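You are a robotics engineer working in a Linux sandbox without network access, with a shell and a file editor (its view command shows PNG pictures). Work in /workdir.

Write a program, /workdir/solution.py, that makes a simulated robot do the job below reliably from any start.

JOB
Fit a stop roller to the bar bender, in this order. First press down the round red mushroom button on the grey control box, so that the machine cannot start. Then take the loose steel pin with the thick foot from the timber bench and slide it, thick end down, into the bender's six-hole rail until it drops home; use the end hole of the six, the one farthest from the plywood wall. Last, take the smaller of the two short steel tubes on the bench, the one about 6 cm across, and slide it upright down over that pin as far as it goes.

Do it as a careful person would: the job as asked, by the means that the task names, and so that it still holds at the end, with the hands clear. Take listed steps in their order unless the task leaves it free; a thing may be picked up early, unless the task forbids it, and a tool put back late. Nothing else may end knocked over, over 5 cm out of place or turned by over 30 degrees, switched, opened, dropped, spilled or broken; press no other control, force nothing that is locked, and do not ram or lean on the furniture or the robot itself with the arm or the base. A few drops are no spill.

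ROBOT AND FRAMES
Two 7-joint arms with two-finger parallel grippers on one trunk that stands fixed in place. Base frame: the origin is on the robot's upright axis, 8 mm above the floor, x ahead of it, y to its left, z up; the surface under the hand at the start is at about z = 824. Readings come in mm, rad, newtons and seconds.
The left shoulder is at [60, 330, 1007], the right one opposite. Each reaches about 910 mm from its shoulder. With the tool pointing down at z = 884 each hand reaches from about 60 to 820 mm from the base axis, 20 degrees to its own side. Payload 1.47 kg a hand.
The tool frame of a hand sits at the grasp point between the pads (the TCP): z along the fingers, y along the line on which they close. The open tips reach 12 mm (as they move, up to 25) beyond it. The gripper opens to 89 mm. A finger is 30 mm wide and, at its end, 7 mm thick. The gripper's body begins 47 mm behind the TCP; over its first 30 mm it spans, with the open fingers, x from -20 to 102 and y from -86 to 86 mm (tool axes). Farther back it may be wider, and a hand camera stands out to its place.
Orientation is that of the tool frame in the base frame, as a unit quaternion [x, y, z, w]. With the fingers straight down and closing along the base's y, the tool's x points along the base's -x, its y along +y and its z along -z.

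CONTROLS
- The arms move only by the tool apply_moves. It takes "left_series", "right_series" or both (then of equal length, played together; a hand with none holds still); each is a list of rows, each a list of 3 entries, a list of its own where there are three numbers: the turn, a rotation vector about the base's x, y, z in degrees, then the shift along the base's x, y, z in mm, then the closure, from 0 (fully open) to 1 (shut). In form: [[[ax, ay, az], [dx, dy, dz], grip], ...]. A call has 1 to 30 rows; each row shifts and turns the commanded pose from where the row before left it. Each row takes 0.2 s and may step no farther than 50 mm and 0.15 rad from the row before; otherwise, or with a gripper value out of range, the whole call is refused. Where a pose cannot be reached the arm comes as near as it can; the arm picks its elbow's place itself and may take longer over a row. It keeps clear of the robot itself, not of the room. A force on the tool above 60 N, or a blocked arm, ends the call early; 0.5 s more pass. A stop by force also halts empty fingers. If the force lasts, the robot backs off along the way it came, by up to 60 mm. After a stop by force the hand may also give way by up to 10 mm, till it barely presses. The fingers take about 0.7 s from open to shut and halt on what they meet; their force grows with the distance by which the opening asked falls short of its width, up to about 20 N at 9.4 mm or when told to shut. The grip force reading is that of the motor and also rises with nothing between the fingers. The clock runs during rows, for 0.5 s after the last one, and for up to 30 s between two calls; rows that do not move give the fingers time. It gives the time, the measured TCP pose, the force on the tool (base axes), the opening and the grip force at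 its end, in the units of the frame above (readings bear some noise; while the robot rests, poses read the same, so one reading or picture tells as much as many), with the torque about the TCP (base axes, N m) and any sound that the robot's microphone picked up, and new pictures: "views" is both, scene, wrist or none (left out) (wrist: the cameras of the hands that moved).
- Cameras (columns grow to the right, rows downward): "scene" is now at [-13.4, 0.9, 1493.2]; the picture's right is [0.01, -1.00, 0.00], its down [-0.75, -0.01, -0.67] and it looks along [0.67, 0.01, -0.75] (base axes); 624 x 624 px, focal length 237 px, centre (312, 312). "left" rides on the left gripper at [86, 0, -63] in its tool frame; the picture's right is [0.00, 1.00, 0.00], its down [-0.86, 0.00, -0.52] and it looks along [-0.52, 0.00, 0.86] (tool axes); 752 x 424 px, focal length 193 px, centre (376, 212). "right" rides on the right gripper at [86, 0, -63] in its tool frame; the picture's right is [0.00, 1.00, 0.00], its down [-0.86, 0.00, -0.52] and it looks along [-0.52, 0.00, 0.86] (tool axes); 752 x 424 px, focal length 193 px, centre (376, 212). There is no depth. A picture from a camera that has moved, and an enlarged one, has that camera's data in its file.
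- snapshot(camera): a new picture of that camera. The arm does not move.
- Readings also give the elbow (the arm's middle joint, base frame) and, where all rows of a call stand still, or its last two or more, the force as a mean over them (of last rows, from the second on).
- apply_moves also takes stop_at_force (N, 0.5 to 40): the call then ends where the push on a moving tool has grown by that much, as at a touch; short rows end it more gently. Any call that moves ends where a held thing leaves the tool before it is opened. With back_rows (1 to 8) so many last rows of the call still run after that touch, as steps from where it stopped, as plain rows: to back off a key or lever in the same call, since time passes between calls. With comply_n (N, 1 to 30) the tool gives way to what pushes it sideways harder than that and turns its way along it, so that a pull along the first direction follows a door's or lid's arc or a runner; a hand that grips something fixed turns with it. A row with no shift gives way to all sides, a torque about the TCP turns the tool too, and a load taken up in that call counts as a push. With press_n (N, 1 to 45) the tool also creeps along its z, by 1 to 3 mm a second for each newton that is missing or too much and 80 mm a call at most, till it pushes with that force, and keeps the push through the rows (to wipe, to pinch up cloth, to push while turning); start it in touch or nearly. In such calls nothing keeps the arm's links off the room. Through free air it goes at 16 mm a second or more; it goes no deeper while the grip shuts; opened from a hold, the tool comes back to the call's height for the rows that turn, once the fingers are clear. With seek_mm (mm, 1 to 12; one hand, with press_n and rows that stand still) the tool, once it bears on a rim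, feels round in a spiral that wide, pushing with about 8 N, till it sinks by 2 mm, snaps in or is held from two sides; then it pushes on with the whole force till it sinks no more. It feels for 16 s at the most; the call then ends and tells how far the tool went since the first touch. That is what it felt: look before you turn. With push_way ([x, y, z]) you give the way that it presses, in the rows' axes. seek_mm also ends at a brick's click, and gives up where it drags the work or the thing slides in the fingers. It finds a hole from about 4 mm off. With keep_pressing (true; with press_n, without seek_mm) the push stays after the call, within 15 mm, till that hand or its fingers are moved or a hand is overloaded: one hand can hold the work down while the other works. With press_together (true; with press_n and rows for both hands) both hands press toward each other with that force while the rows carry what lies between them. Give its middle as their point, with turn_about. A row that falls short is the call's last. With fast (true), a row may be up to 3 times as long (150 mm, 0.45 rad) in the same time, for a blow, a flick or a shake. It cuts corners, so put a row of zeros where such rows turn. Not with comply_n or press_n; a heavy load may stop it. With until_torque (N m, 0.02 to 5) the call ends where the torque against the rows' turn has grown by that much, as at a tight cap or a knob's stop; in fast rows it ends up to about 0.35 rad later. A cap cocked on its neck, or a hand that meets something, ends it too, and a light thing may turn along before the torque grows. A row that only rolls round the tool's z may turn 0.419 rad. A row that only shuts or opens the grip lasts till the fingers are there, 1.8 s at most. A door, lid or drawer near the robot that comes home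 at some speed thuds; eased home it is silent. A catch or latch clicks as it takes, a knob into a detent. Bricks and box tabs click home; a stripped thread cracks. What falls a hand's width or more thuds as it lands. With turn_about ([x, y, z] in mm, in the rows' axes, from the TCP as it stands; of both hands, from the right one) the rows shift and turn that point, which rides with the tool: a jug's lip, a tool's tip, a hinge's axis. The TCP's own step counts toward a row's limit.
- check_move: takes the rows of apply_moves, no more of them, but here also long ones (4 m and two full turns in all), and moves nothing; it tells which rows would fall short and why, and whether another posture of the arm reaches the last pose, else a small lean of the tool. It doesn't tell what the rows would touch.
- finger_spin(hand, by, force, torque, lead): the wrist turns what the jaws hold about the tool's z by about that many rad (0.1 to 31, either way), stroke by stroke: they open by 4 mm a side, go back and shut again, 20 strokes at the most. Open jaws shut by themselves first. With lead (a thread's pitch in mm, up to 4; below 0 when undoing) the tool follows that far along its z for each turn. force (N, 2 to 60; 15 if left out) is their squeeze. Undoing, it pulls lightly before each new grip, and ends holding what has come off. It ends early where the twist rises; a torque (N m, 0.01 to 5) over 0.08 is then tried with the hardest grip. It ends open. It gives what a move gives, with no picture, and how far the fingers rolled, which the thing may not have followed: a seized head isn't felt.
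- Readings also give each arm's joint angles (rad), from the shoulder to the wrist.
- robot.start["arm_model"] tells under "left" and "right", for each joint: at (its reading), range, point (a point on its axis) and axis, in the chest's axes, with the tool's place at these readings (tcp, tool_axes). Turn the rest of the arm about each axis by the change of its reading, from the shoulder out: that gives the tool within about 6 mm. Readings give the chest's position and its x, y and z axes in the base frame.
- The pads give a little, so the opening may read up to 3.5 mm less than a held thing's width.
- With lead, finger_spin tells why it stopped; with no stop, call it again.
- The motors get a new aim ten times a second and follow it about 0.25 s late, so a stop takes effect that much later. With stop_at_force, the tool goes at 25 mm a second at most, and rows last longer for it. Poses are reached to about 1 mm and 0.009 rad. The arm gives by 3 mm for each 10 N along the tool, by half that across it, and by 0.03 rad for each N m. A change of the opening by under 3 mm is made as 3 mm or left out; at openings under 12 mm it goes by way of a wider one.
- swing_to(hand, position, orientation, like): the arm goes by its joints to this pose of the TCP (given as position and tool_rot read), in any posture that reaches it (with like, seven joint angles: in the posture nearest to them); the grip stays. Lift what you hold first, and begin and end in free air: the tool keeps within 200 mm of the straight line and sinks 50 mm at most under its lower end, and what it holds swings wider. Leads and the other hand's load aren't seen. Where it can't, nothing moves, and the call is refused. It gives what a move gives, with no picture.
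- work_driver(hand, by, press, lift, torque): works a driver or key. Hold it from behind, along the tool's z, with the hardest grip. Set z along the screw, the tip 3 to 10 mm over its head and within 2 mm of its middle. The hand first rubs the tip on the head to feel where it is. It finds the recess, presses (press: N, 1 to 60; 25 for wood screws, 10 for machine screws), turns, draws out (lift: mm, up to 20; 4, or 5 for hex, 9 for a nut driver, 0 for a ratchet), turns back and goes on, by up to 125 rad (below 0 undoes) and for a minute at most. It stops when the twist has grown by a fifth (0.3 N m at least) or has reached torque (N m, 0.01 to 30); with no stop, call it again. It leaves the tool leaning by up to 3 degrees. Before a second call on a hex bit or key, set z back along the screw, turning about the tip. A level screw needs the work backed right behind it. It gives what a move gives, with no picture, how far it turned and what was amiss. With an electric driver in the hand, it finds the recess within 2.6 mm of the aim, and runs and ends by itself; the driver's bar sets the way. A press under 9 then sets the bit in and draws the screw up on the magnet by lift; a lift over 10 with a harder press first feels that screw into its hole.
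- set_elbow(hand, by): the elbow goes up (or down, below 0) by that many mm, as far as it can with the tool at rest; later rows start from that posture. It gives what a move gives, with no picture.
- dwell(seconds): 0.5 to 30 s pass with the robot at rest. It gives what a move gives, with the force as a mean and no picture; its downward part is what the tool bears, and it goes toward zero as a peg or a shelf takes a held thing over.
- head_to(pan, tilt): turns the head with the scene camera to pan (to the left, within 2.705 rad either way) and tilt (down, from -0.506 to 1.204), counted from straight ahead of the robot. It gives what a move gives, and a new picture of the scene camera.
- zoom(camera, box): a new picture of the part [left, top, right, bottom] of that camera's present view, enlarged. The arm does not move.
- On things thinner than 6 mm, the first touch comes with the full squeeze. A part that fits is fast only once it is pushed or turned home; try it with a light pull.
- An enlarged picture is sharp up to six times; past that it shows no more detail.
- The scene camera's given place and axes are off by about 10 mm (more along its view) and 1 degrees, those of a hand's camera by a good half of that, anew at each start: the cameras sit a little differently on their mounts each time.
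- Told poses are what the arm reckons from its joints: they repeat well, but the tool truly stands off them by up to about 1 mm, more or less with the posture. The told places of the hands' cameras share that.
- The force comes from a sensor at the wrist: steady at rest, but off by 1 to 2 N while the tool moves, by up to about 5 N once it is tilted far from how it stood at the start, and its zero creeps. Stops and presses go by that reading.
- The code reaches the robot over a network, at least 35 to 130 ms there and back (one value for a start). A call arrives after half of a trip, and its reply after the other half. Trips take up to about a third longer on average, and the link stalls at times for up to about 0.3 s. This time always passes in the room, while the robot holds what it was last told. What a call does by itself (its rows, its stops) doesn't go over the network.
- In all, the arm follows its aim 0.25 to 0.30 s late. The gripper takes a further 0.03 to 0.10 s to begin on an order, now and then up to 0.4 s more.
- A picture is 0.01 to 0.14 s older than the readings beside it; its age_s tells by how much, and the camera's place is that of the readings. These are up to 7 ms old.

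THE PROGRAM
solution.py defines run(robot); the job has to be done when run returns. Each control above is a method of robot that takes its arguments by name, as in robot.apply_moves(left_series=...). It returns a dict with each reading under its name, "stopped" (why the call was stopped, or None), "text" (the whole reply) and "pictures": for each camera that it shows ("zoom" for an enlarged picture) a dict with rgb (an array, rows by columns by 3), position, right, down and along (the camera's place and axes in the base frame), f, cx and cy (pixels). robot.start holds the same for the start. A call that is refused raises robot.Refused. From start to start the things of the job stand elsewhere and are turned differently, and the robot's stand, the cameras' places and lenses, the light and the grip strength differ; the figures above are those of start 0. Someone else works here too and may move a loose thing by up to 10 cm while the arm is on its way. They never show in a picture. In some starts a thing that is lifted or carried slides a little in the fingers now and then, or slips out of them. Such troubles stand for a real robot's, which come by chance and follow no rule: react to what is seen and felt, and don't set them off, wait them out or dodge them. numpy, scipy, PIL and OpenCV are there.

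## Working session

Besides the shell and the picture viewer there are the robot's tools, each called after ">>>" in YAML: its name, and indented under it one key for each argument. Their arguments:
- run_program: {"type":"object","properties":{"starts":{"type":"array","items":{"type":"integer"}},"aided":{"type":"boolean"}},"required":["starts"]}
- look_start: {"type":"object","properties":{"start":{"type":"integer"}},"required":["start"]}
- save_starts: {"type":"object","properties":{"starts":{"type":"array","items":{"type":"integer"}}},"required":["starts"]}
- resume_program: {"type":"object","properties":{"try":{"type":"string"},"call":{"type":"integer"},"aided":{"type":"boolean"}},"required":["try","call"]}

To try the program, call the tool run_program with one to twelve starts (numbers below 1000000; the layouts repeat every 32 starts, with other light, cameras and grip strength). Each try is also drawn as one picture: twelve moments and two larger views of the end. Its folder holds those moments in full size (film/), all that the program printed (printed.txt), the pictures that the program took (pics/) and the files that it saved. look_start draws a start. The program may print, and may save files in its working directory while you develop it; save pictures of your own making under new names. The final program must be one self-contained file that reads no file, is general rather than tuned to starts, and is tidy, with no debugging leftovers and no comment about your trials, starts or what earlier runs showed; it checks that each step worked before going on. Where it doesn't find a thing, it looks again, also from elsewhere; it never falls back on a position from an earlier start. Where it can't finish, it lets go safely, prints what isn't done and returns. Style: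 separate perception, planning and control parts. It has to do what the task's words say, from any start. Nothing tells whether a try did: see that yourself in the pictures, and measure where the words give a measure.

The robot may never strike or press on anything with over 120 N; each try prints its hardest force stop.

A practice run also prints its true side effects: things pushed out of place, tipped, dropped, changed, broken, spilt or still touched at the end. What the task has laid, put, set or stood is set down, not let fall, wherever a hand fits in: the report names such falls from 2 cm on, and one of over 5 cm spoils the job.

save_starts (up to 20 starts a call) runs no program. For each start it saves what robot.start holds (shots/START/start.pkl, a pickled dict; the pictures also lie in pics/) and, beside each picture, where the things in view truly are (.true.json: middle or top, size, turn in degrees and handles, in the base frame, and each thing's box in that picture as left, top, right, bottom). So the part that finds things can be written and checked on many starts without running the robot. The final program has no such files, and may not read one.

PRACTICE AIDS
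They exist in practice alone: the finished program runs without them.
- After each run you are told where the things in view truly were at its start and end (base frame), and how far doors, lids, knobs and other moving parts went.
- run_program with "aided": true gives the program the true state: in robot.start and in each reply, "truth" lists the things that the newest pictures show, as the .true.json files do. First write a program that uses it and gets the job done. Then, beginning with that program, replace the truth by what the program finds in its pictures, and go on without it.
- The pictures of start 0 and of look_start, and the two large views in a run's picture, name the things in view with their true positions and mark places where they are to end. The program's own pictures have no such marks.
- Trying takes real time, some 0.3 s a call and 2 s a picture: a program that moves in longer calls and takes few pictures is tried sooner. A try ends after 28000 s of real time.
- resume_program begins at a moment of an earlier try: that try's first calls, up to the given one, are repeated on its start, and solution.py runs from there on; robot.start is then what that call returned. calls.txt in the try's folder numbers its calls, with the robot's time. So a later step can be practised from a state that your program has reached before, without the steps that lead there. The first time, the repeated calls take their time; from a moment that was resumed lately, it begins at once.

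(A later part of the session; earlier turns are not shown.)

```bash
cd /workdir && wc -l src/*.py && cat src/a_head.py src/b_perception.py
```

```text
   50 src/a_head.py
  480 src/b_perception.py
  273 src/c_planning.py
  584 src/d_control.py
 1387 total
"""Fits a stop roller to the bar bender: emergency stop, then the pin, then the tube.

Lengths are in mm, forces in N and angles in degrees; places are in the base frame.
"""
import contextlib
import itertools
from dataclasses import dataclass, replace

import cv2
import numpy as np
from scipy.optimize import least_squares, minimize
from scipy.spatial.transform import Rotation

UP = np.array([0.0, 0.0, 1.0])


class Trouble(Exception):
    """A step that cannot be completed."""


def unit(vector):
    return vector / np.linalg.norm(vector, axis=-1, keepdims=True)


def direction(heading):
    return np.array([np.cos(np.radians(heading)), np.sin(np.radians(heading)), 0.0])


def heading_of(vector):
    return np.degrees(np.arctan2(vector[1], vector[0]))


def at_height(point, z):
    return np.array([point[0], point[1], z], float)


def plan_distance(a, b):
    return np.linalg.norm((a - b)[..., :2], axis=-1)


@dataclass
class Pose:
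    """A place and an orientation of the tool."""
    position: np.ndarray
    rotation: Rotation


def finger_reach(opening):
    """How far the finger tips stand out beyond the grasp point at this opening."""
    return np.interp(opening, [0, 25, 40, 65, 89], [24.5, 25, 24, 20, 12])


# ----------------------------------------------------------------------------- perception

@dataclass(frozen=True)
class Solid:
    """A turned part, described by the edges that it shows.

    rings: (level along the axis, radius, face, flank); a ring is seen whole from the side
    that its face looks to (+1, -1, 0 for none), and its near half if it borders a flank.
    flanks: (from level, to level, radius) of the cylindrical stretches.
    """
    name: str
    radius: float
    length: float
    grip_radius: float = 0.0
    grip_depth: float = 0.0
    weight: float = 0.0
    bore: float = 0.0
    rings: tuple = ()
    flanks: tuple = ()

    def scaled(self, across, along):
        return replace(
            self, radius=self.radius * across, length=self.length * along,
            grip_radius=self.grip_radius * across, bore=self.bore * across,
            rings=tuple((h * along, r * across, *sight) for h, r, *sight in self.rings),
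            flanks=tuple((a * along, b * along, r * across) for a, b, r in self.flanks))


PIN = Solid("pin", 24, 120, 20, 25, 14,
            rings=((120, 18, 1, True), (118, 20, 1, True), (60, 20, 0, True), (56, 24, 0, True),
                   (2, 24, -1, True)),
            flanks=((2, 56, 24), (60, 118, 20)))
TUBE = Solid("tube", 32, 56.5, 32, 19, 7.5, bore=21,
             rings=((55.5, 21, 1, False), (56.5, 22, 1, False), (56.5, 30, 1, True),
                    (54.5, 32, 1, True), (1, 21, -1, False), (0, 22, -1, False),
                    (0, 30, -1, False), (2, 32, -1, True)),
             flanks=((2, 54.5, 32),))
HOLE = Solid("hole", 25, 0, rings=((0, 25, 1, False),))
BUTTON = Solid("button", 20, 4, rings=((0, 20, 1, True),))
BAR = Solid("bar", 6, 200, flanks=((0, 100, 6), (100, 200, 6)))
BOX_HEIGHT, BUTTON_RIM, RAIL_HEIGHT = 85, 115, 18.5    # above the bench top
HOLE_DEPTH, SHANK_LENGTH = 50, 62                       # the pin's and the tube's way down
BARS_HEIGHT = 42                                        # top bar above the rail

# The least edge match that counts as seen: partly hidden, close by, from afar, lying.
PARTIAL_MATCH, CLOSE_MATCH, FAR_MATCH, LYING_MATCH = 0.23, 0.30, 0.34, 0.39


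@dataclass
class Thing:
    """A solid at a place: the middle of its foot, and its axis from foot to top."""
    solid: Solid
    foot: np.ndarray
    axis: np.ndarray
    score: float = 0.0

    @property
    def top(self):
        return self.foot + self.solid.length * self.axis

    @property
    def middle(self):
        return (self.foot + self.top) / 2

    @property
    def stands(self):
        return self.axis[2] > 0.7

    def carried(self, old, new):
        """The thing after the tool that holds it has gone from one pose to another."""
        turn = new.rotation * old.rotation.inv()
        return replace(self, foot=new.position + turn.apply(self.foot - old.position),
                       axis=turn.apply(self.axis))


@dataclass
class Seat:
    """Where a thing's foot enters its fit, and how far it then goes down."""
    mouth: np.ndarray
    travel: float

    def depth(self, thing):
        return self.mouth[2] - thing.foot[2]

    def holds(self, thing):
        return thing is not None and self.depth(thing) > self.travel - 4.5


class View:
    """A picture from the hand camera, with the camera's place and its edges."""

    def __init__(self, picture, tool, opening, mount):
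        self.rgb = np.asarray(picture["rgb"], np.float32)
        self.f = picture["f"]
        self.centre = np.array([picture["cx"], picture["cy"]]) - 0.5
        self.tool, self.opening = tool, opening
        self.told_position = np.array(picture["position"], float)
        axes = np.column_stack([picture[name] for name in ("right", "down", "along")])
        self.told_axes = Rotation.from_matrix(axes).as_matrix()
        self.remount(mount)

    def remount(self, mount):
        """Applies the camera's shift and turn on its mount."""
        self.position = self.told_position + self.told_axes @ mount[:3]
        self.axes = self.told_axes @ Rotation.from_rotvec(mount[3:]).as_matrix()
        self.clear = self._clear_of_gripper()
        self._fields = {}

    def project(self, points):
        local = (points - self.position) @ self.axes
        return self.centre + self.f * local[..., :2] / np.maximum(local[..., 2:], 1.0)

    def nearness(self, points):
        """How much this view counts at these points: fully, unless they are far from it."""
        return np.minimum(450 / np.linalg.norm(points - self.position, axis=-1), 1) ** 2

    def sample(self, image, pixels):
        """Values of an image at pixels (rows by columns by 2), zero outside it."""
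        return cv2.remap(image, np.clip(pixels, -9, 9999).astype(np.float32), None,
                         cv2.INTER_LINEAR)

    def edges(self, spread):
        """Per pixel: edge strength times the doubled angle's cosine and sine, and clearness.

        With no spread the edges stay peaked, for measuring; with a spread (pixels), weak
        and strong edges count alike and are widened, for searching.
        """
        if spread not in self._fields:
            tone = cv2.GaussianBlur(np.log(self.rgb + 12), (0, 0), 1.0)
            gx, gy = (cv2.Scharr(tone, -1, *order, scale=1 / 32) for order in ((1, 0), (0, 1)))
            xx, yy, xy = (gx * gx).mean(2), (gy * gy).mean(2), (gx * gy).mean(2)
            strength = np.sqrt(xx + yy) + 1e-6
            floor = np.median(strength) + 0.002
            if spread:
                scale = 1 / (strength ** 2 + (1.5 * floor) ** 2)
            else:
                scale = 1 / (strength * (cv2.dilate(strength, np.ones((7, 7))) + 2 * floor))
            field = np.dstack([(xx - yy) * scale, 2 * xy * scale, np.ones_like(xx)])
            field *= self.clear[..., None]
            self._fields[spread] = cv2.GaussianBlur(field, (0, 0), spread) if spread else field
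        return self._fields[spread]

    def _clear_of_gripper(self):
        clear = np.ones(self.rgb.shape[:2], np.float32)
        half, tip = self.opening / 2, finger_reach(self.opening) + 2
        finger = [(half - 1, tip), (half + 10, tip), (half - 1, -30), (half + 18, -30)]
        link = [(half - 3, -25), (half + 22, -25), (half - 30, -62), (half + 30, -62)]
        body = [(0, -45), (90, -45), (0, -85), (90, -85)]
        for side, section in itertools.product((1, -1), (finger, link, body)):
            corners = [(x, side * y, z) for x in (-18, 18) for y, z in section]
            pixels = self.project(self.tool.position + self.tool.rotation.apply(corners))
            cv2.fillConvexPoly(clear, cv2.convexHull(pixels.astype(np.int32)), 0)
        return clear


@dataclass
class Area:
    """A rectangle in plan: its middle, and how far it reaches along a way and across it."""
    middle: np.ndarray
    way: np.ndarray
    along: float
    across: float

    def grid(self, z, step):
        """Points that cover the area at one height."""
        along = np.arange(-self.along, self.along, step)[:, None, None] * self.way
        across = np.arange(-self.across, self.across, step)[:, None] * np.cross(UP, self.way)
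        return at_height(self.middle, z) + along + across


def around(point, reach):
    return Area(point, direction(0), reach, reach)


def landmarks(view, z):
    """Rays (camera axes), rough places and descriptors of marks on the work surfaces."""
    grid = around(view.position, 540).grid(z, 1.5)
    pixels = view.project(grid)
    steep = plan_distance(grid, view.position) < 1.7 * (view.position[2] - z)
    usable = ((view.sample(view.clear, pixels) > 0.99) & steep).astype(np.float32)
    tone = view.sample(np.log(view.rgb.mean(2) + 12), pixels)

    def smooth(image):
        return cv2.GaussianBlur(image, (0, 0), 12)

    detail = (tone - smooth(tone * usable) / (smooth(usable) + 1e-6)) * usable
    detail /= np.sqrt(smooth(detail ** 2) + 0.04 ** 2)
    image = np.clip(128 + 45 * detail, 0, 255).astype(np.uint8)
    sift = cv2.SIFT_create(3000, enable_precise_upscale=True)
    found = sift.detect(image, cv2.erode(usable.astype(np.uint8), np.ones((13, 13))))
    upright = {k.pt: cv2.KeyPoint(*k.pt, k.size, 0, k.response, k.octave)
               for k in found if k.size < 20}
    if len(upright) < 10:
        raise Trouble("the hand camera shows no detail")
    keys, descriptors = sift.compute(image, list(upright.values()))
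    places = grid[0, 0] + 1.5 * np.array([(k.pt[1], k.pt[0], 0) for k in keys])
    rays = unit((places - view.position) @ view.axes)
    return rays, places, np.sqrt(descriptors / (descriptors.sum(1, keepdims=True) + 1e-6))


def matched_rays(views, z):
    """For each mark seen twice: the two views' numbers and the two rays."""
    marks = [landmarks(view, z) for view in views]
    pairs, rays = [], []
    for i, j in itertools.combinations(range(len(views)), 2):
        (rays_i, places_i, looks_i), (rays_j, places_j, looks_j) = marks[i], marks[j]
        unlike = np.sqrt(np.maximum(2 - 2 * looks_i @ looks_j.T, 0))
        for k in (0, 1):
            unlike[np.abs(np.subtract.outer(places_i[:, k], places_j[:, k])) > 110] = 9
        best = unlike.argmin(1)
        first, second = np.partition(unlike, 1, axis=1)[:, :2].T
        mutual = unlike.argmin(0)[best] == np.arange(len(best))
        good = mutual & (first < 0.8 * second) & (first < 0.5)
        pairs += [(i, j)] * good.sum()
        rays.append(np.stack([rays_i[good], rays_j[best[good]]], axis=1))
    return np.array(pairs, int).reshape(-1, 2), np.concatenate(rays)


def calibrate(views, rough_z):
    """Finds how a camera sits on its mount, and the places of the marks that it saw."""
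    pairs, rays = matched_rays(views, rough_z)
    told_positions = np.array([view.told_position for view in views])
    told_axes = np.array([view.told_axes for view in views])

    def triangulate(mount):
        eyes = (told_positions + told_axes @ mount[:3])[pairs]
        axes = (told_axes @ Rotation.from_rotvec(mount[3:]).as_matrix())[pairs]
        a, b = np.einsum("nkij,nkj->kni", axes, rays)
        normal, base = np.cross(a, b), eyes[:, 1] - eyes[:, 0]
        square = (normal ** 2).sum(1) + 1e-9
        depth = (np.cross(base, b) * normal).sum(1) / square
        return (base * normal).sum(1) / np.sqrt(square), eyes[:, 0] + a * depth[:, None]

    spread = np.array([6, 6, 6, 0.01, 0.01, 0.01])
    mount = np.zeros(6)
    for tolerance in (6, 2, 1):
        mount = least_squares(lambda m: np.r_[triangulate(m)[0], 0.3 * m / spread], mount,
                              loss="cauchy", f_scale=tolerance, x_scale=spread).x
    misses, points = triangulate(mount)
    marks = points[np.abs(misses) < 1.5]
    if len(marks) < 150:
        raise Trouble("a hand camera's pictures do not fit together")
    return mount, marks


def bench_height(marks, button):
    """The commonest height of the marks round the control box."""
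    heights = marks[plan_distance(marks, button) < 420, 2]
    levels = button[2] - BUTTON_RIM + np.arange(-20, 15, 0.25)
    return levels[np.exp(-np.subtract.outer(levels, heights) ** 2 / 6).sum(1).argmax()]


def outline(solid, feet, axis, eye, count):
    """Points, tangents (as long as their piece of edge) and visibility of a solid's edges."""
    level = ((eye - feet) @ axis)[:, None]
    radial = eye - feet - level * axis + 1e-6
    distance = np.linalg.norm(radial, axis=1, keepdims=True)
    near = (radial / distance)[:, None]
    aside = np.cross(axis, near)
    angles = (np.arange(count) + 0.5) * 2 * np.pi / count
    cos, sin = np.cos(angles)[:, None], np.sin(angles)[:, None]
    points, tangents, visible = [], [], []
    for height, radius, face, flank in solid.rings:
        points.append(height * axis + radius * (cos * near + sin * aside))
        tangents.append((cos * aside - sin * near) * (2 * np.pi * radius / count))
        visible.append((face * (level - height) > 0) | (flank & (cos.T > radius / distance)))
        if radius == solid.bore:
            share = solid.length / np.maximum(np.abs(level - height), 1)
            at_other_end = np.hypot((1 - share) * radius * cos.T + share * distance,
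                                    (1 - share) * radius * sin.T)
            visible[-1] |= (share < 1) & (at_other_end < radius)
    pieces = count // 4
    for (low, high, radius), side in itertools.product(solid.flanks, (1, -1)):
        grazing = np.minimum(radius / distance, 1)[:, None]
        heights = low + (high - low) * (np.arange(pieces)[:, None] + 0.5) / pieces
        points.append(heights * axis
                      + radius * (grazing * near + side * np.sqrt(1 - grazing ** 2) * aside))
        tangents.append(np.broadcast_to(axis * (high - low) / pieces, points[-1].shape))
        visible.append(np.repeat(distance > 1.3 * radius, pieces, axis=1))
    return feet[:, None] + np.hstack(points), np.hstack(tangents), np.hstack(visible)


def edge_match(views, solid, feet, axis, slack, count=20):
    """How well the pictures' edges bear out the solid at each of these places (up to 1).

    slack is how far (mm) an edge may lie off and still count; 0 asks for the exact place.
    """
    total, weight = np.zeros(len(feet)), np.zeros(len(feet))
    for view in views:
        span = np.linalg.norm(feet.mean(0) + solid.length * axis - view.position)
        field = view.edges(max(round(slack * view.f / span), 1) / 2 if slack else 0)
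        for part in np.array_split(np.arange(len(feet)), len(feet) // 1000 + 1):
            points, tangents, visible = outline(solid, feet[part], axis, view.position, count)
            pixels = view.project(points)
            du, dv = np.moveaxis(view.project(points + 0.01 * tangents) - pixels, 2, 0) * 100
            square = du * du + dv * dv + 1e-9
            depth = np.maximum((points - view.position) @ view.axes[:, 2], 0)
            length = visible * np.sqrt(square) * depth / view.f
            cos, sin, clear = np.moveaxis(view.sample(field, pixels), 2, 0)
            agreement = (cos * (dv * dv - du * du) - 2 * sin * du * dv) / square
            nearness = view.nearness(feet[part])
            total[part] += nearness * (length * agreement).sum(1)
            weight[part] += nearness * ((length * clear).sum(1) + solid.radius)
    return total / weight


def peaks(grid, scores, apart, count):
    """The best places of a grid, no two of them close together, with their scores."""
    places, scores = grid.reshape(-1, 3), scores.ravel().copy()
    found = []
    for _ in range(count):
        best = scores.argmax()
        found.append((places[best], scores[best]))
        scores[plan_distance(places, places[best]) < apart] = -1
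    return found


def search(views, solid, area, z, axis=UP, step=3.0, count=1):
    """The likeliest places of a solid whose foot is at height z within an area."""
    grid = area.grid(z, step)
    scores = edge_match(views, solid, grid.reshape(-1, 3), axis, step, 16)
    return [Thing(solid, foot, axis, score)
            for foot, score in peaks(grid, scores, 1.5 * solid.radius, count)]


def refine(views, thing, free, hinge=UP):
    """Fits a thing to the pictures' edges.

    free names what may change: x, y, z (place), a (turn about the hinge), r, l (size).
    """
    length = max(thing.solid.length, 1)

    def changed(values):
        d = {**dict.fromkeys("xyzarl", 0.0), **dict(zip(free, values))}
        solid = thing.solid.scaled(1 + 0.5 * d["r"] / thing.solid.radius, 1 + d["l"] / length)
        axis = unit(thing.axis + 2 * d["a"] * np.cross(hinge, thing.axis) / length)
        top = thing.top + [d["x"], d["y"], d["z"]] + d["l"] * thing.axis
        return Thing(solid, top - solid.length * axis, axis)

    def misfit(values, slack):
        trial = changed(values)
        match = edge_match(views, trial.solid, trial.foot[None], trial.axis, slack, 72)[0]
        return 1e-4 * values @ values - match

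    values = np.zeros(len(free))
    for slack, step in ((2.0, 2.0), (0, 0.7), (0, -0.5)):
        simplex = values + np.vstack([np.zeros(len(free)), step * np.eye(len(free))])
        values = minimize(misfit, values, args=(slack,), method="Nelder-Mead",
                          options={"initial_simplex": simplex, "xatol": 0.05, "fatol": 1e-3}).x
    return replace(changed(values), score=-misfit(values, 1.0))


def redness(views, grid):
    """How red the places of a grid look, on the mean over the views that show them."""
    total, weight = 0, 0
    for view in views:
        red, green, blue = np.moveaxis(view.rgb, 2, 0)
        share = (red - np.maximum(green, blue)) / (red + 15)
        pixels, nearness = view.project(grid), view.nearness(grid)
        total += nearness * view.sample(np.clip((share - 0.33) * 6, 0, 1) * view.clear, pixels)
        weight += nearness * (view.sample(view.clear, pixels) + 0.08)
    return total / weight


def find_controls(views, area, rough_z):
    """The middle of the mushroom button's top, and the way along the box to the mains switch.

    Both are red and round; the switch's disc lies on the lid, the button's rim is well above it.
    """
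    places, scores = [], []
    for z in rough_z + BUTTON_RIM + np.arange(-66, 43, 6):
        grid = area.grid(z, 3.0)
        red = cv2.GaussianBlur(redness(views, grid), (0, 0), 3)
        reddish = red >= min(red.max(), 0.2)
        places.append(grid[reddish])
        scores.append(red[reddish] * edge_match(views, BUTTON, grid[reddish], UP, 4.0))
    knobs = [place for place, score in peaks(np.vstack(places), np.hstack(scores), 60, 4)
             if score > 0.12]
    for high, low in itertools.permutations(knobs, 2):
        if abs(plan_distance(high, low) - 180) < 25 and 11 < high[2] - low[2] < 40:
            button, switch = (refine(views, Thing(BUTTON, place, UP), "xyzr")
                              for place in (high, low))
            return button.top, unit(at_height(switch.top - button.top, 0))
    raise Trouble("the mushroom button was not found")


def find_rail(views, area, bench_z):
    """Of a row of six holes, the one farthest from the wall, and the way along the row.

    The area's way points to the wall.
    """
    holes = [hole for hole in search(views, HOLE, area, bench_z + RAIL_HEIGHT, step=4, count=14)
             if hole.score > 0.25]
    rows = []
    for first, last in itertools.permutations(holes, 2):
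        way = unit(last.foot - first.foot)
        row = [hole for hole in holes
               if abs(np.cross(way, hole.foot - first.foot)[2]) < 7
               and (hole.foot - first.foot) @ (last.foot - hole.foot) >= 0]
        gaps = np.diff(sorted(hole.foot @ way for hole in row))
        if way @ area.way > 0.9 and len(row) == 6 and gaps.min() > 50 and np.sort(gaps)[-2] < 85:
            rows.append((sum(hole.score for hole in row), first, way))
    if not rows:
        raise Trouble("the six-hole rail was not found")
    _, hole, way = max(rows, key=lambda row: row[0])
    return refine(views, hole, "xyz"), way


def find_bars(views, hole):
    """The top one of the bent bars that lie across the bender beside the hole."""
    offsets = np.outer((1, -1), np.arange(36.0, 90.0, 1.5)).reshape(-1, 1)
    best = None
    for heading in range(0, 360, 2):
        axis = direction(heading)
        feet = hole.foot + BARS_HEIGHT * UP - 30 * axis + offsets * np.cross(UP, axis)
        scores = edge_match(views, BAR, feet, axis, 2.0, 32)
        if best is None or scores.max() > best.score:
            best = Thing(BAR, feet[scores.argmax()], axis, scores.max())
    return best


def find_standing(views, solid, area, levels, plausible):
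    """The solid where it stands upright on one of the levels within an area, or None."""
    found = [thing for z in levels for thing in search(views, solid, area, z, count=2)
             if plausible(thing) and thing.score > FAR_MATCH]
    return max(found, key=lambda thing: thing.score, default=None)


def find_lying(views, last, area, z, plausible):
    """A thing where it lies on its side at one level within an area, or None.

    From above, a short part looks much the same lengthwise and crosswise, so the way that it
    was last taken to lie counts a little less.
    """
    solid = last.solid
    rough = [thing for heading in range(0, 180 if solid.bore else 360, 12)
             for thing in search(views, solid, area, z + solid.radius, direction(heading), 4, 3)
             if plausible(thing)]
    rough.sort(key=lambda thing: -thing.score)
    found = [refine(views, thing, "xya") for thing in rough[:10]]
    return max((thing for thing in found if thing.score > LYING_MATCH), default=None,
               key=lambda thing: thing.score - 0.08 * abs(thing.axis @ last.axis))


def confirm(view, thing, reach, least):
    """The thing as a close view shows it near where it should be, or None if it is not there."""
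    rough, = search([view], thing.solid, around(thing.foot, reach), thing.foot[2], thing.axis, 1.5)
    seen = refine([view], rough, "xy")
    return seen if seen.score > least and plan_distance(seen.foot, thing.foot) < reach + 2 else None


def track_in_hand(view, thing, widest_swing):
    """A held thing after it may have slid or swung in the fingers, or None if it is not seen."""
    tool, hinge = view.tool, view.tool.rotation.apply([0, 1, 0])

    def best_with(swing):
        turn = Rotation.from_rotvec(np.radians(swing) * hinge)
        trial = thing.carried(tool, Pose(tool.position, turn * tool.rotation))
        feet = np.array([trial.foot + a * np.cross(hinge, trial.axis) + b * trial.axis
                         for a in range(-12, 13, 2) for b in range(-34, 13, 2)])
        scores = edge_match([view], thing.solid, feet, trial.axis, 2.0, 40)
        return Thing(thing.solid, feet[scores.argmax()], trial.axis, scores.max())

    slid = refine([view], best_with(0), "xyz")
    swung = max(map(best_with, range(-widest_swing, widest_swing + 1, 3)),
                key=lambda option: option.score)
    swung = refine([view], swung, "xyza", hinge)
    swing = np.degrees(np.arccos(min(swung.axis @ thing.axis, 1)))
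    seen = swung if swing > 0.8 and swung.score > slid.score + 0.01 + 0.001 * swing else slid
    return seen if seen.score > PARTIAL_MATCH else None


def find_on_seat(views, solid, seat):
    """The solid where it stands in or on its seat, however deep, or None if it is not there."""
    feet = seat.mouth - np.arange(-3, seat.travel + 6, 1.5)[:, None] * UP
    best = edge_match(views, solid, feet, UP, 2.0, 40).argmax()
    seen = refine(views, Thing(solid, feet[best], UP), "xyz")
    return seen if seen.score > PARTIAL_MATCH and plan_distance(seen.foot, seat.mouth) < 5 else None
```

```bash
cd /workdir && cat src/c_planning.py
```

```text
# ------------------------------------------------------------------------------- planning

LONGEST_STRETCH = 640    # shoulder to wrist
USUAL_LEAN = 25          # the hand camera then looks nearly straight down
FINGER_ROOM = 12         # left on each side of a thing while the fingers pass it
HOVER = 50               # grasp point over a thing's top for a close look
HEADROOM = 175           # grasp point over the bench on empty trips
BENCH_EDGE = 178         # from the rail's middle
CHANNEL_DEPTH = 48       # the bender's deck beside the rail, under the bench top
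CARRY_GAP = 17           # carried things pass this far over what they have to clear
ANY_TURN = 0, -45, 45, -90, 90    # of the hand from its heading for fitting


def attitude(heading, lean):
    """Tool orientation with the camera's side towards heading and the tips leaning that way."""
    return Rotation.from_euler("ZYX", [heading, -lean, 180], degrees=True)


def tool_heading(pose):
    return heading_of(np.cross(UP, pose.rotation.apply([0, 1, 0])))


def shifted(pose, shift):
    return Pose(pose.position + shift, pose.rotation)


def wrist_state(shoulder, pose):
    """The stretch from shoulder to wrist, and the tool's heading as the wrist's roll has it."""
    fingers = pose.rotation.apply(UP)
    flange = pose.position - 247 * fingers - shoulder
    along = flange @ fingers
    stretch = np.hypot(along, np.linalg.norm(flange - along * fingers) - 76)
    roll = (tool_heading(pose) - heading_of(flange) + 180) % 360 - 180
    return stretch, roll, heading_of(flange) + roll


def within_reach(shoulder, pose):
    stretch, roll, _ = wrist_state(shoulder, pose)
    return 230 < stretch < LONGEST_STRETCH and abs(roll) < 176


def path_poses(shoulder, start, goal, step, turn_step=0.145):
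    """Poses that ease from start to goal, turning the way that the wrist allows."""
    spin = np.radians(wrist_state(shoulder, goal)[2] - wrist_state(shoulder, start)[2]) * UP
    tilt = ((Rotation.from_rotvec(spin) * start.rotation).inv() * goal.rotation).as_rotvec()
    shift = goal.position - start.position
    steps = max(np.linalg.norm(shift) / step, (abs(spin[2]) + np.linalg.norm(tilt)) / turn_step)
    even = np.linspace(0, 1, int(1.3 * steps) + 2)[1:]
    eased = even + 0.5 * (0.5 - 0.5 * np.cos(np.pi * even) - even)
    return [Pose(start.position + t * shift,
                 Rotation.from_rotvec(t * spin) * start.rotation * Rotation.from_rotvec(t * tilt))
            for t in eased]


@dataclass
class Block:
    """An obstacle: a rectangle in plan, grown by a radius, from the ground up to its top."""
    centre: np.ndarray
    way: np.ndarray
    half_length: float
    half_width: float
    radius: float
    top: float

    def distance(self, points):
        offset = points - self.centre
        sides = np.stack([np.abs(offset @ self.way) - self.half_length,
                          np.abs(offset @ np.cross(UP, self.way)) - self.half_width])
        gaps = np.stack([np.linalg.norm(np.maximum(sides, 0), axis=0) - self.radius,
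                         points[:, 2] - self.top])
        return (np.linalg.norm(np.maximum(gaps, 0), axis=0) + np.minimum(gaps.max(0), 0)).min()


def block_of(thing):
    solid = thing.solid
    if thing.stands:
        return Block(thing.middle, direction(0), 0, 0, solid.radius, thing.top[2])
    return Block(thing.middle, unit(at_height(thing.axis, 0)), solid.length / 2, 0, solid.radius,
                 thing.middle[2] + solid.radius)


@dataclass
class Site:
    """The fixed parts of the workplace, as they were seen."""
    bench_z: float
    button: np.ndarray
    box_way: np.ndarray
    hole: np.ndarray
    rail_way: np.ndarray
    bars: Thing

    @property
    def to_bench(self):
        return np.cross(self.rail_way, UP)

    @property
    def bench_area(self):
        return Area(self.hole + 430 * self.to_bench + 20 * self.rail_way, self.rail_way, 320, 400)

    @property
    def fitting_heading(self):
        """The hand's heading at the hole: its fingers then open along the bent bars."""
        away = np.cross(self.bars.axis, UP)
        return heading_of(away * np.sign(away @ (self.hole - self.bars.foot)))

    @property
    def levels(self):
        """The heights of the bench, of the channel between bench and rail, and of the rail."""
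        return self.bench_z, self.bench_z - CHANNEL_DEPTH, self.hole[2]

    def on_bench(self, thing):
        return (thing.middle - self.hole) @ self.to_bench > BENCH_EDGE - 13

    def level_under(self, thing):
        bench, channel, rail = self.levels
        if self.on_bench(thing):
            return bench
        return channel if (thing.middle - self.hole) @ self.to_bench > 40 else rail

    def channel_sides(self):
        """The rail and the feed roller."""
        middle = self.hole + 200 * self.rail_way
        return [Block(middle, self.rail_way, 275, 37, 0, self.hole[2]),
                Block(middle + 147 * self.to_bench, self.rail_way, 245, 0, 14, self.bench_z + 12)]

    def obstacles(self):
        """The control box with its knobs, and the bent bars."""
        front = np.cross(UP, self.box_way)
        knobs = self.button + 90 * self.box_way
        return [Block(knobs + 18 * front, self.box_way, 136, 76, 0, self.bench_z + BOX_HEIGHT),
                Block(knobs, self.box_way, 90, 0, 25, self.button[2]),
                Block(knobs + 65 * front, self.box_way, 90, 0, 13, self.bench_z + BOX_HEIGHT + 15),
                block_of(self.bars)]


def clearance(points, obstacles):
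    return min(block.distance(points) for block in obstacles)


def hand_points(pose, opening):
    """Points on the outside of the fingers, the gripper's body, the camera and the wrist."""
    half, tip = opening / 2, finger_reach(opening)
    section = [(half, tip), (half + 8, tip), (half + 11, -10), (half + 17, -28), (half + 28, -40),
               (min(half + 45, 86), -58), (0, -47), (25, -47), (50, -47)]
    points = [(x, y, z) for x in (-16, 0, 16) for y, z in section]
    points += [(x, y, -77) for x in (-40, 40) for y in (0, 30, 60)]
    points += [(x, y, -47) for x in (45, 75, 105) for y in (0, 25)]
    points += [(x, y, z) for x in (-60, 60) for y in (0, 50) for z in (-150, -200, -250)]
    return pose.position + pose.rotation.apply(np.vstack([points, np.multiply(points, (1, -1, 1))]))


def passing_opening(solid):
    return min(2 * (solid.grip_radius + FINGER_ROOM), 88)


def possible_grasps(site, thing):
    """Grasps near a thing's top end: how awkward, the pose, and the thing as it is taken.

    A lying thing is taken so that the hand can pitch it upright; either end of a tube will do
    for its top.
    """
    if thing.stands:
        place = thing.top - thing.solid.grip_depth * UP
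        return [(0.06 * abs(turn) + 0.3 * abs(lean - USUAL_LEAN),
                 Pose(place, attitude(site.fitting_heading + turn, lean)), thing)
                for turn in range(-180, 180, 15) for lean in (10, 18, USUAL_LEAN, 30, 36)]
    ways = [(0, thing, 0, -25)]
    if thing.solid.bore:
        ways += [(0, replace(thing, foot=thing.top, axis=-thing.axis), 0, -25)]
    else:
        ways += [(5, thing, 0, -10), (10, thing, 180, 55), (20, thing, 0, 0)]
    return [(awkward, Pose(at_height(taken.top - 25 * taken.axis, site.bench_z + 32),
                           attitude(heading_of(taken.axis) + turn, lean)), taken)
            for awkward, taken, turn, lean in ways]


def rated_grasps(shoulder, site, thing, obstacles, blocked):
    """An arm's grasps: their cost in strain and lack of room, the pose, the thing as it is taken.

    blocked lists the grasps that a hand has tried and could not get to.
    """
    options = []
    for awkward, pose, taken in possible_grasps(site, thing):
        above = Pose(at_height(pose.position, site.bench_z + HEADROOM), pose.rotation)
        if within_reach(shoulder, pose) and within_reach(shoulder, above):
            room = clearance(hand_points(pose, passing_opening(thing.solid)), obstacles)
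            stretch, roll, _ = wrist_state(shoulder, above)
            across = -np.sign(shoulder[1]) * pose.position[1]
            strain = max(stretch - 590, 0) + 8 * max(abs(roll) - 150, 0) + 8 * max(across - 270, 0)
            repeats = sum(plan_distance(pose.position, other.position) < 15
                          and abs(pose.rotation.apply([0, 1, 0]) @ other.rotation.apply([0, 1, 0])) > 0.92
                          for other in blocked)
            cost = awkward + 0.15 * strain - min(room, 20) + 25 * max(4 - room, 0) + 60 * repeats
            options.append((cost, pose, taken))
    return options


def pose_to_stand(tool, thing, foot, heading):
    """The tool pose at which a held thing stands upright with its foot at a place."""
    upright = Rotation.align_vectors(UP, thing.axis)[0]
    spin = heading - tool_heading(Pose(tool.position, upright * tool.rotation))
    turn = Rotation.from_euler("z", spin, degrees=True) * upright
    return Pose(foot + turn.apply(tool.position - thing.foot), turn * tool.rotation)


def tipped(upright, pivot, aside, height, tilt):
    """A pose leant about a pivot along the fingers' closing line, then shifted that way and up."""
    way = direction(tool_heading(upright) + 90)
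    turn = Rotation.from_rotvec(np.radians(tilt) * np.cross(UP, way))
    return Pose(pivot + aside * way + height * UP + turn.apply(upright.position - pivot),
                turn * upright.rotation)


def plan_threading(upright, mouth, solid):
    """Poses that start a close fit whose parts are not quite in line.

    Tipped, the thing dips one side of its rim past the seat's rim (first pose). Lightly
    pressed, it is drawn against that side, which centres it, and is then righted.
    """
    clear, drawn = (4, -5) if solid.bore else (-3.5, 2.5)
    stages = (clear, 0, 9), (clear, -2.5, 9), (drawn, -3, 9), (drawn, -4, -1), (0, -4.5, 0)
    return [tipped(upright, mouth, *stage) for stage in stages]


def plan_crossing(shoulder, site, tool, thing, obstacles, margin, turns):
    """A low and clear way to within a margin of the bench's edge: foot height and end pose.

    The thing ends upright, with the hand at one of the turns from its heading for fitting.
    """
    rim = thing.solid.radius * np.array([direction(a) for a in range(0, 360, 30)])

    def room_between(start, goal):
        return clearance(np.vstack(
            [np.vstack([hand_points(pose, 2 * thing.solid.grip_radius),
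                        thing.carried(tool, pose).foot + rim])
             for pose in path_poses(shoulder, start, goal, 20)]), obstacles)

    options = []
    for rise, out, along, turn in itertools.product((0, 62, 122), (margin, margin + 55),
                                                    range(-90, 121, 30), turns):
        z = site.bench_z + CARRY_GAP + rise
        lifted = shifted(tool, (z - thing.foot[2]) * UP)
        foot = at_height(site.hole + (BENCH_EDGE + out) * site.to_bench + along * site.rail_way, z)
        edge = pose_to_stand(tool, thing, foot, site.fitting_heading + turn)
        end = shifted(edge, 0.4 * (at_height(site.hole, z) - foot))
        wanted = min(room_between(lifted, lifted) - 1, 25)
        lack = max(wanted - min(room_between(lifted, edge), room_between(edge, end)), 0)
        strain = max(wrist_state(shoulder, edge)[0] - 610, 0)
        length = plan_distance(foot, thing.foot) + 2 * plan_distance(foot, site.hole)
        options.append((length + 4 * rise + 60 * lack + 20 * strain + abs(turn), z, edge))
    return min(options, key=lambda option: option[0])[1:]


def plan_press(shoulder, button):
    """The pose at which the shut fingers, leaning forward, just meet the button's middle."""
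    rotation = attitude(heading_of(button - shoulder), 45)
    pose = Pose(button - rotation.apply([-13, 0, finger_reach(0)]), rotation)
    if not within_reach(shoulder, pose):
        raise Trouble("the button is out of reach")
    return pose


def plan_look(shoulder, eye, heading):
    """A reachable pose with the hand camera at or near eye, looking down."""
    for retreat, turn in itertools.product(range(0, 400, 20), (0, -30, 30)):
        rotation = attitude(heading + turn, USUAL_LEAN)
        place = eye + retreat * unit(at_height(shoulder * (1, 0.4, 1) + (420, 0, 0) - eye, 0) + 1e-6)
        pose = Pose(place - rotation.apply([86, 0, -63]), rotation)
        if within_reach(shoulder, pose):
            return pose
    raise Trouble("no place to look from")
```

```bash
cd /workdir && sed -n 1,300p src/d_control.py
```

```text
# -------------------------------------------------------------------------------- control

class Slipped(Trouble):
    """The held thing has left the fingers."""


class Arm:
    """One arm: its readings, its commanded pose and its hand camera."""

    def __init__(self, robot, side):
        self.robot, self.side, self.reading = robot, side, robot.start
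        self.shoulder = np.add(robot.start["chest position"],
                               robot.start["arm_model"][side]["point"][0])
        self.aim = self.pose
        self.closure = 0.0
        self.mount = np.zeros(6)

    @property
    def pose(self):
        return Pose(np.array(self.reading[f"{self.side}_position"], float),
                    Rotation.from_quat(self.reading[f"{self.side}_tool_rot"]))

    @property
    def opening(self):
        return self.reading[f"{self.side}_grip_width"]

    @property
    def force(self):
        return np.array(self.reading[f"{self.side}_ft_force"], float)

    @property
    def joints(self):
        return self.reading[f"{self.side}_joint angles"]

    @property
    def twisted(self):
        """Whether the joints of the shoulder or of the wrist have wound far against each other."""
        return abs(self.joints[2]) > 1.15 or abs(self.joints[4]) > 1.5

    def station(self, place, heading, lean):
        """The pose at a station that is given for the left arm; the right arm mirrors it."""
        sign = np.sign(self.shoulder[1])
        return Pose(np.multiply(place, (1, sign, 1)), attitude(sign * heading, lean))

    def _play(self, poses, **options):
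        """Sends the tool through poses, one row each; tells whether it got to the end."""
        for first in range(0, len(poses), 30):
            rows = []
            for pose in poses[first:first + 30]:
                turn = (pose.rotation * self.aim.rotation.inv()).as_rotvec(degrees=True)
                rows.append([turn.tolist(), (pose.position - self.aim.position).tolist(),
                             self.closure])
                self.aim = pose
            self.reading = self.robot.apply_moves(**{f"{self.side}_series": rows}, **options)
            stopped = self.reading["stopped"]
            if stopped or "out of reach" in self.reading["text"]:
                self.aim = self.pose
            if stopped and "left the tool" in stopped:
                raise Slipped(stopped)
            if stopped:
                return False
        return True

    def move(self, *goals, step=45, rest=0):
        """Moves through free air by way of the goals, then rests for some rows."""
        poses = [self.aim]
        for goal in goals:
            poses += path_poses(self.shoulder, poses[-1], goal, step)
        if not self._play(poses[1:] + poses[-1:] * rest):
            raise Trouble(f"the {self.side} arm was held up: {self.reading['stopped']}")

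    def is_at(self, goal):
        return (np.linalg.norm(self.pose.position - goal.position) < 5
                and (self.pose.rotation * goal.rotation.inv()).magnitude() < 0.04)

    def settle(self, goal, step=20):
        """Moves to a goal and takes out what error the readings still show."""
        self.move(goal, step=step, rest=3)
        if (np.linalg.norm(self.pose.position - goal.position) > 0.9
                or (self.pose.rotation * goal.rotation.inv()).magnitude() > 0.005):
            self.aim = self.pose
            self.move(goal, step=step, rest=3)

    def untwist(self):
        """Takes the arm back to its plain, elbow-up posture with the tool where it is."""
        first, _, third, elbow, _, bend, roll = self.joints
        with contextlib.suppress(self.robot.Refused):
            self.reading = self.robot.swing_to(
                hand=self.side, position=self.aim.position.tolist(),
                orientation=self.aim.rotation.as_quat().tolist(),
                like=[first + third, 0, 0, elbow, 0, bend, roll])
            self.aim = self.pose

    def work(self, *goals):
        """Goes slowly by way of the goals while in touch with something."""
        poses = [self.aim]
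        for goal in goals:
            poses += path_poses(self.shoulder, poses[-1], goal, 1.5, 0.03)
        self._play(poses[1:])

    def feel_down(self, depth, force, step=2):
        """Goes straight down until the push has grown by force; tells whether it met anything."""
        count = min(int(depth / step) + 1, 30)
        poses = [shifted(self.aim, -depth * (k + 1) / count * UP) for k in range(count)]
        return not self._play(poses, stop_at_force=force)

    def feel_way(self, goal, force):
        """Goes to a goal until the push has grown by force; tells whether it met anything."""
        return not self._play(path_poses(self.shoulder, self.aim, goal, 20), stop_at_force=force)

    def set_fingers(self, opening):
        """The opening that the fingers go to with the next move."""
        self.closure = float(np.clip(1 - opening / 89, 0, 1))

    def move_fingers(self, opening):
        self.set_fingers(opening)
        self._play([self.aim] * 3)

    def look(self):
        """The hand camera's whole view."""
        return self._view([0, 0, 752, 424])

    def look_at(self, point, radius):
        """An enlarged view of a ball of this radius round a point."""
        eye = self.pose.position + self.pose.rotation.apply([86, 0, -63])
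        axes = np.array([[0, 1, 0], [-0.856, 0, -0.517], [-0.517, 0, 0.856]])
        local = axes @ self.pose.rotation.inv().apply(point - eye) - self.mount[:3]
        half = np.clip(193 * radius / local[2], 50, 212) * np.array([752 / 424, 1])
        centre = np.clip((376, 212) + 193 * local[:2] / local[2], half, (752, 424) - half)
        return self._view([int(round(edge)) for edge in np.r_[centre - half, centre + half]])

    def _view(self, box):
        picture = self.robot.zoom(camera=self.side, box=box)["pictures"]["zoom"]
        return View(picture, self.pose, self.opening, self.mount)


SURVEY = (((400, 560, 1130), 60, 20), ((600, 400, 1110), -90, 28), ((400, 220, 1130), -150, 10),
          ((420, -60, 1130), -170, 5), ((540, -110, 1130), -70, 28), ((450, 20, 1130), 60, 10),
          ((560, 200, 1130), 0, 15))
SECOND_SURVEY = (((430, -220, 1110), -60, 28), ((640, 60, 1130), -30, 28),
                 ((680, 330, 1110), 0, 28), ((450, 400, 1110), -110, 20),
                 ((380, 40, 1130), -90, 15))
PARKING = (260, 640, 1180), 50, 0
WORK_AREA = Area(np.array([560.0, 0, 0]), direction(0), 460, 900)
ROUGH_BENCH_Z = 824


class Job:
    """The steps of the job, each checked before the next begins."""

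    def __init__(self, robot):
        self.arms = Arm(robot, "left"), Arm(robot, "right")
        self.arm = self.arms[1]
        self.fitter = None
        self.site = None
        self.things = {}
        self.measured = set()
        self.blocked = []
        self.held = None
        self.route = []
        self.empty_force = None

    # -- looking round

    def views_from(self, poses):
        self.arm.set_fingers(89)
        views = []
        for pose in poses:
            self.rise()
            self.arm.move(pose, rest=2)
            views.append(self.arm.look())
        return views

    def tour(self, arm, stations):
        self.use(arm)
        return self.views_from(arm.station(*station) for station in stations)

    def survey(self):
        """Looks the workplace over with both hands, again from elsewhere if anything is missing."""
        views, missing = {arm: [] for arm in self.arms}, None
        for stations in (SURVEY, SECOND_SURVEY):
            for arm in self.arms:
                views[arm] += self.tour(arm, stations)
            try:
                return self.map_site(sum(views.values(), []), self.align_cameras(views))
            except Trouble as trouble:
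                missing = trouble
        raise missing

    def align_cameras(self, views):
        """Corrects each arm's views for its camera's mount; gives the marks seen in them."""
        marks = []
        for arm in self.arms:
            arm.mount, seen = calibrate(views[arm], ROUGH_BENCH_Z)
            marks.append(seen)
            for view in views[arm]:
                view.remount(arm.mount)
        return np.vstack(marks)

    def map_site(self, views, marks):
        """Finds the control box, the rail beyond its mains switch, and the loose things."""
        button, box_way = find_controls(views, WORK_AREA, ROUGH_BENCH_Z)
        bench_z = bench_height(marks, button)
        bender = Area(button + 650 * box_way, np.cross(box_way, UP), 420, 240)
        hole, rail_way = find_rail(views, bender, bench_z)
        bars = find_bars(views, hole)
        site = self.site = Site(bench_z, button, box_way, hole.foot, rail_way, bars)
        for solid in (PIN, TUBE):
            best = max(search(views, solid, site.bench_area, bench_z, step=4, count=3),
                       key=lambda thing: (self.plausible(thing), thing.score))
            self.things[solid.name] = replace(refine(views, best, "xyrl"), score=best.score)
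        fitting = Pose(site.hole + 100 * UP, attitude(site.fitting_heading, USUAL_LEAN))
        self.fitter = min(self.arms, key=lambda arm: wrist_state(arm.shoulder, fitting)[0])

    def plausible(self, thing):
        """Whether a thing could be where it seems to be: borne, and not inside anything else."""
        borne = (abs(thing.foot[2] - self.site.level_under(thing)) < 1 if thing.stands
                 else self.site.on_bench(thing))
        return borne and clearance(thing.middle[None], self.obstacles(thing.solid.name)) > 10

    def relocate(self, name):
        """Finds a loose thing again: first round its last place, then all over the bench."""
        last, site, plausible = self.things[name], self.site, self.plausible
        eye = at_height(last.middle, site.bench_z + 300)
        views = self.views_from(
            plan_look(self.arm.shoulder, eye + 70 * direction(side), site.fitting_heading)
            for side in (-45, 75, 195))
        found = find_standing(views, last.solid, around(eye, 180), site.levels, plausible)
        for arm in sorted(self.arms, key=lambda arm: arm is not self.arm):
            if found:
                break
            views += self.tour(arm, SECOND_SURVEY)
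            found = (find_standing(views, last.solid, site.bench_area, [site.bench_z], plausible)
                     or find_lying(views, last, around(eye, 220), site.bench_z, plausible)
                     or find_lying(views, last, site.bench_area, site.bench_z, plausible))
        if not found:
            raise Trouble(f"the {name} was not found where it can be taken")
        return found

    # -- getting about

    def use(self, arm):
        """Makes an arm the working one, once the other is out of its way."""
        if arm is not self.arm:
            self.park()
            self.arm = arm

    def park(self):
        self.rise()
        self.arm.move(self.arm.station(*PARKING))

    def rise(self):
        """Lifts the empty hand over everything on the bench, and higher to untwist the arm."""
        arm, twisted = self.arm, self.arm.twisted
        bench_z = self.site.bench_z if self.site else ROUGH_BENCH_Z
        lack = bench_z + HEADROOM + 100 * twisted - arm.aim.position[2]
        if lack > 1:
            arm.move(shifted(arm.aim, lack * UP), step=30)
        if twisted:
            arm.untwist()

    def travel(self, goal):
        """Takes the empty hand over everything on the bench to a goal."""
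        self.rise()
        lack = max(self.site.bench_z + HEADROOM - goal.position[2], 0)
        self.arm.move(shifted(goal, lack * UP), goal, rest=2)

    def obstacles(self, name):
        others = [block_of(thing) for other, thing in self.things.items() if other != name]
        return self.site.obstacles() + others

    # -- the button

    def press_button(self):
        arm = min(self.arms, key=lambda arm: plan_distance(arm.shoulder, self.site.button))
        touch = plan_press(arm.shoulder, self.site.button)
        self.use(arm)
        self.rise()
        arm.set_fingers(0)
        arm.move(shifted(touch, 60 * UP), shifted(touch, 12 * UP), rest=2)
        try:
            self.push_till_latched(touch)
        finally:
            arm.move(shifted(touch, 60 * UP), step=20)

    def push_till_latched(self, touch):
        """Pushes ever harder until a light touch finds that the button has stayed down."""
        arm = self.arm
        if not arm.feel_down(28, 3):
            raise Trouble("the button was not felt where it was seen")
        gave_at_once = "click" in arm.reading["text"]
        released_z = arm.pose.position[2]
        for force, step in ((12, 2), (24, 2), (40, 2), (40, 5)):
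            arm.feel_down(14 + 1.4 * force, force, step)
            arm.move(Pose(at_height(touch.position, released_z + 5), touch.rotation), rest=1)
            if arm.feel_down(20, 3) and (gave_at_once or released_z - arm.pose.position[2] > 5):
                return
        raise Trouble("the button did not stay down")
```

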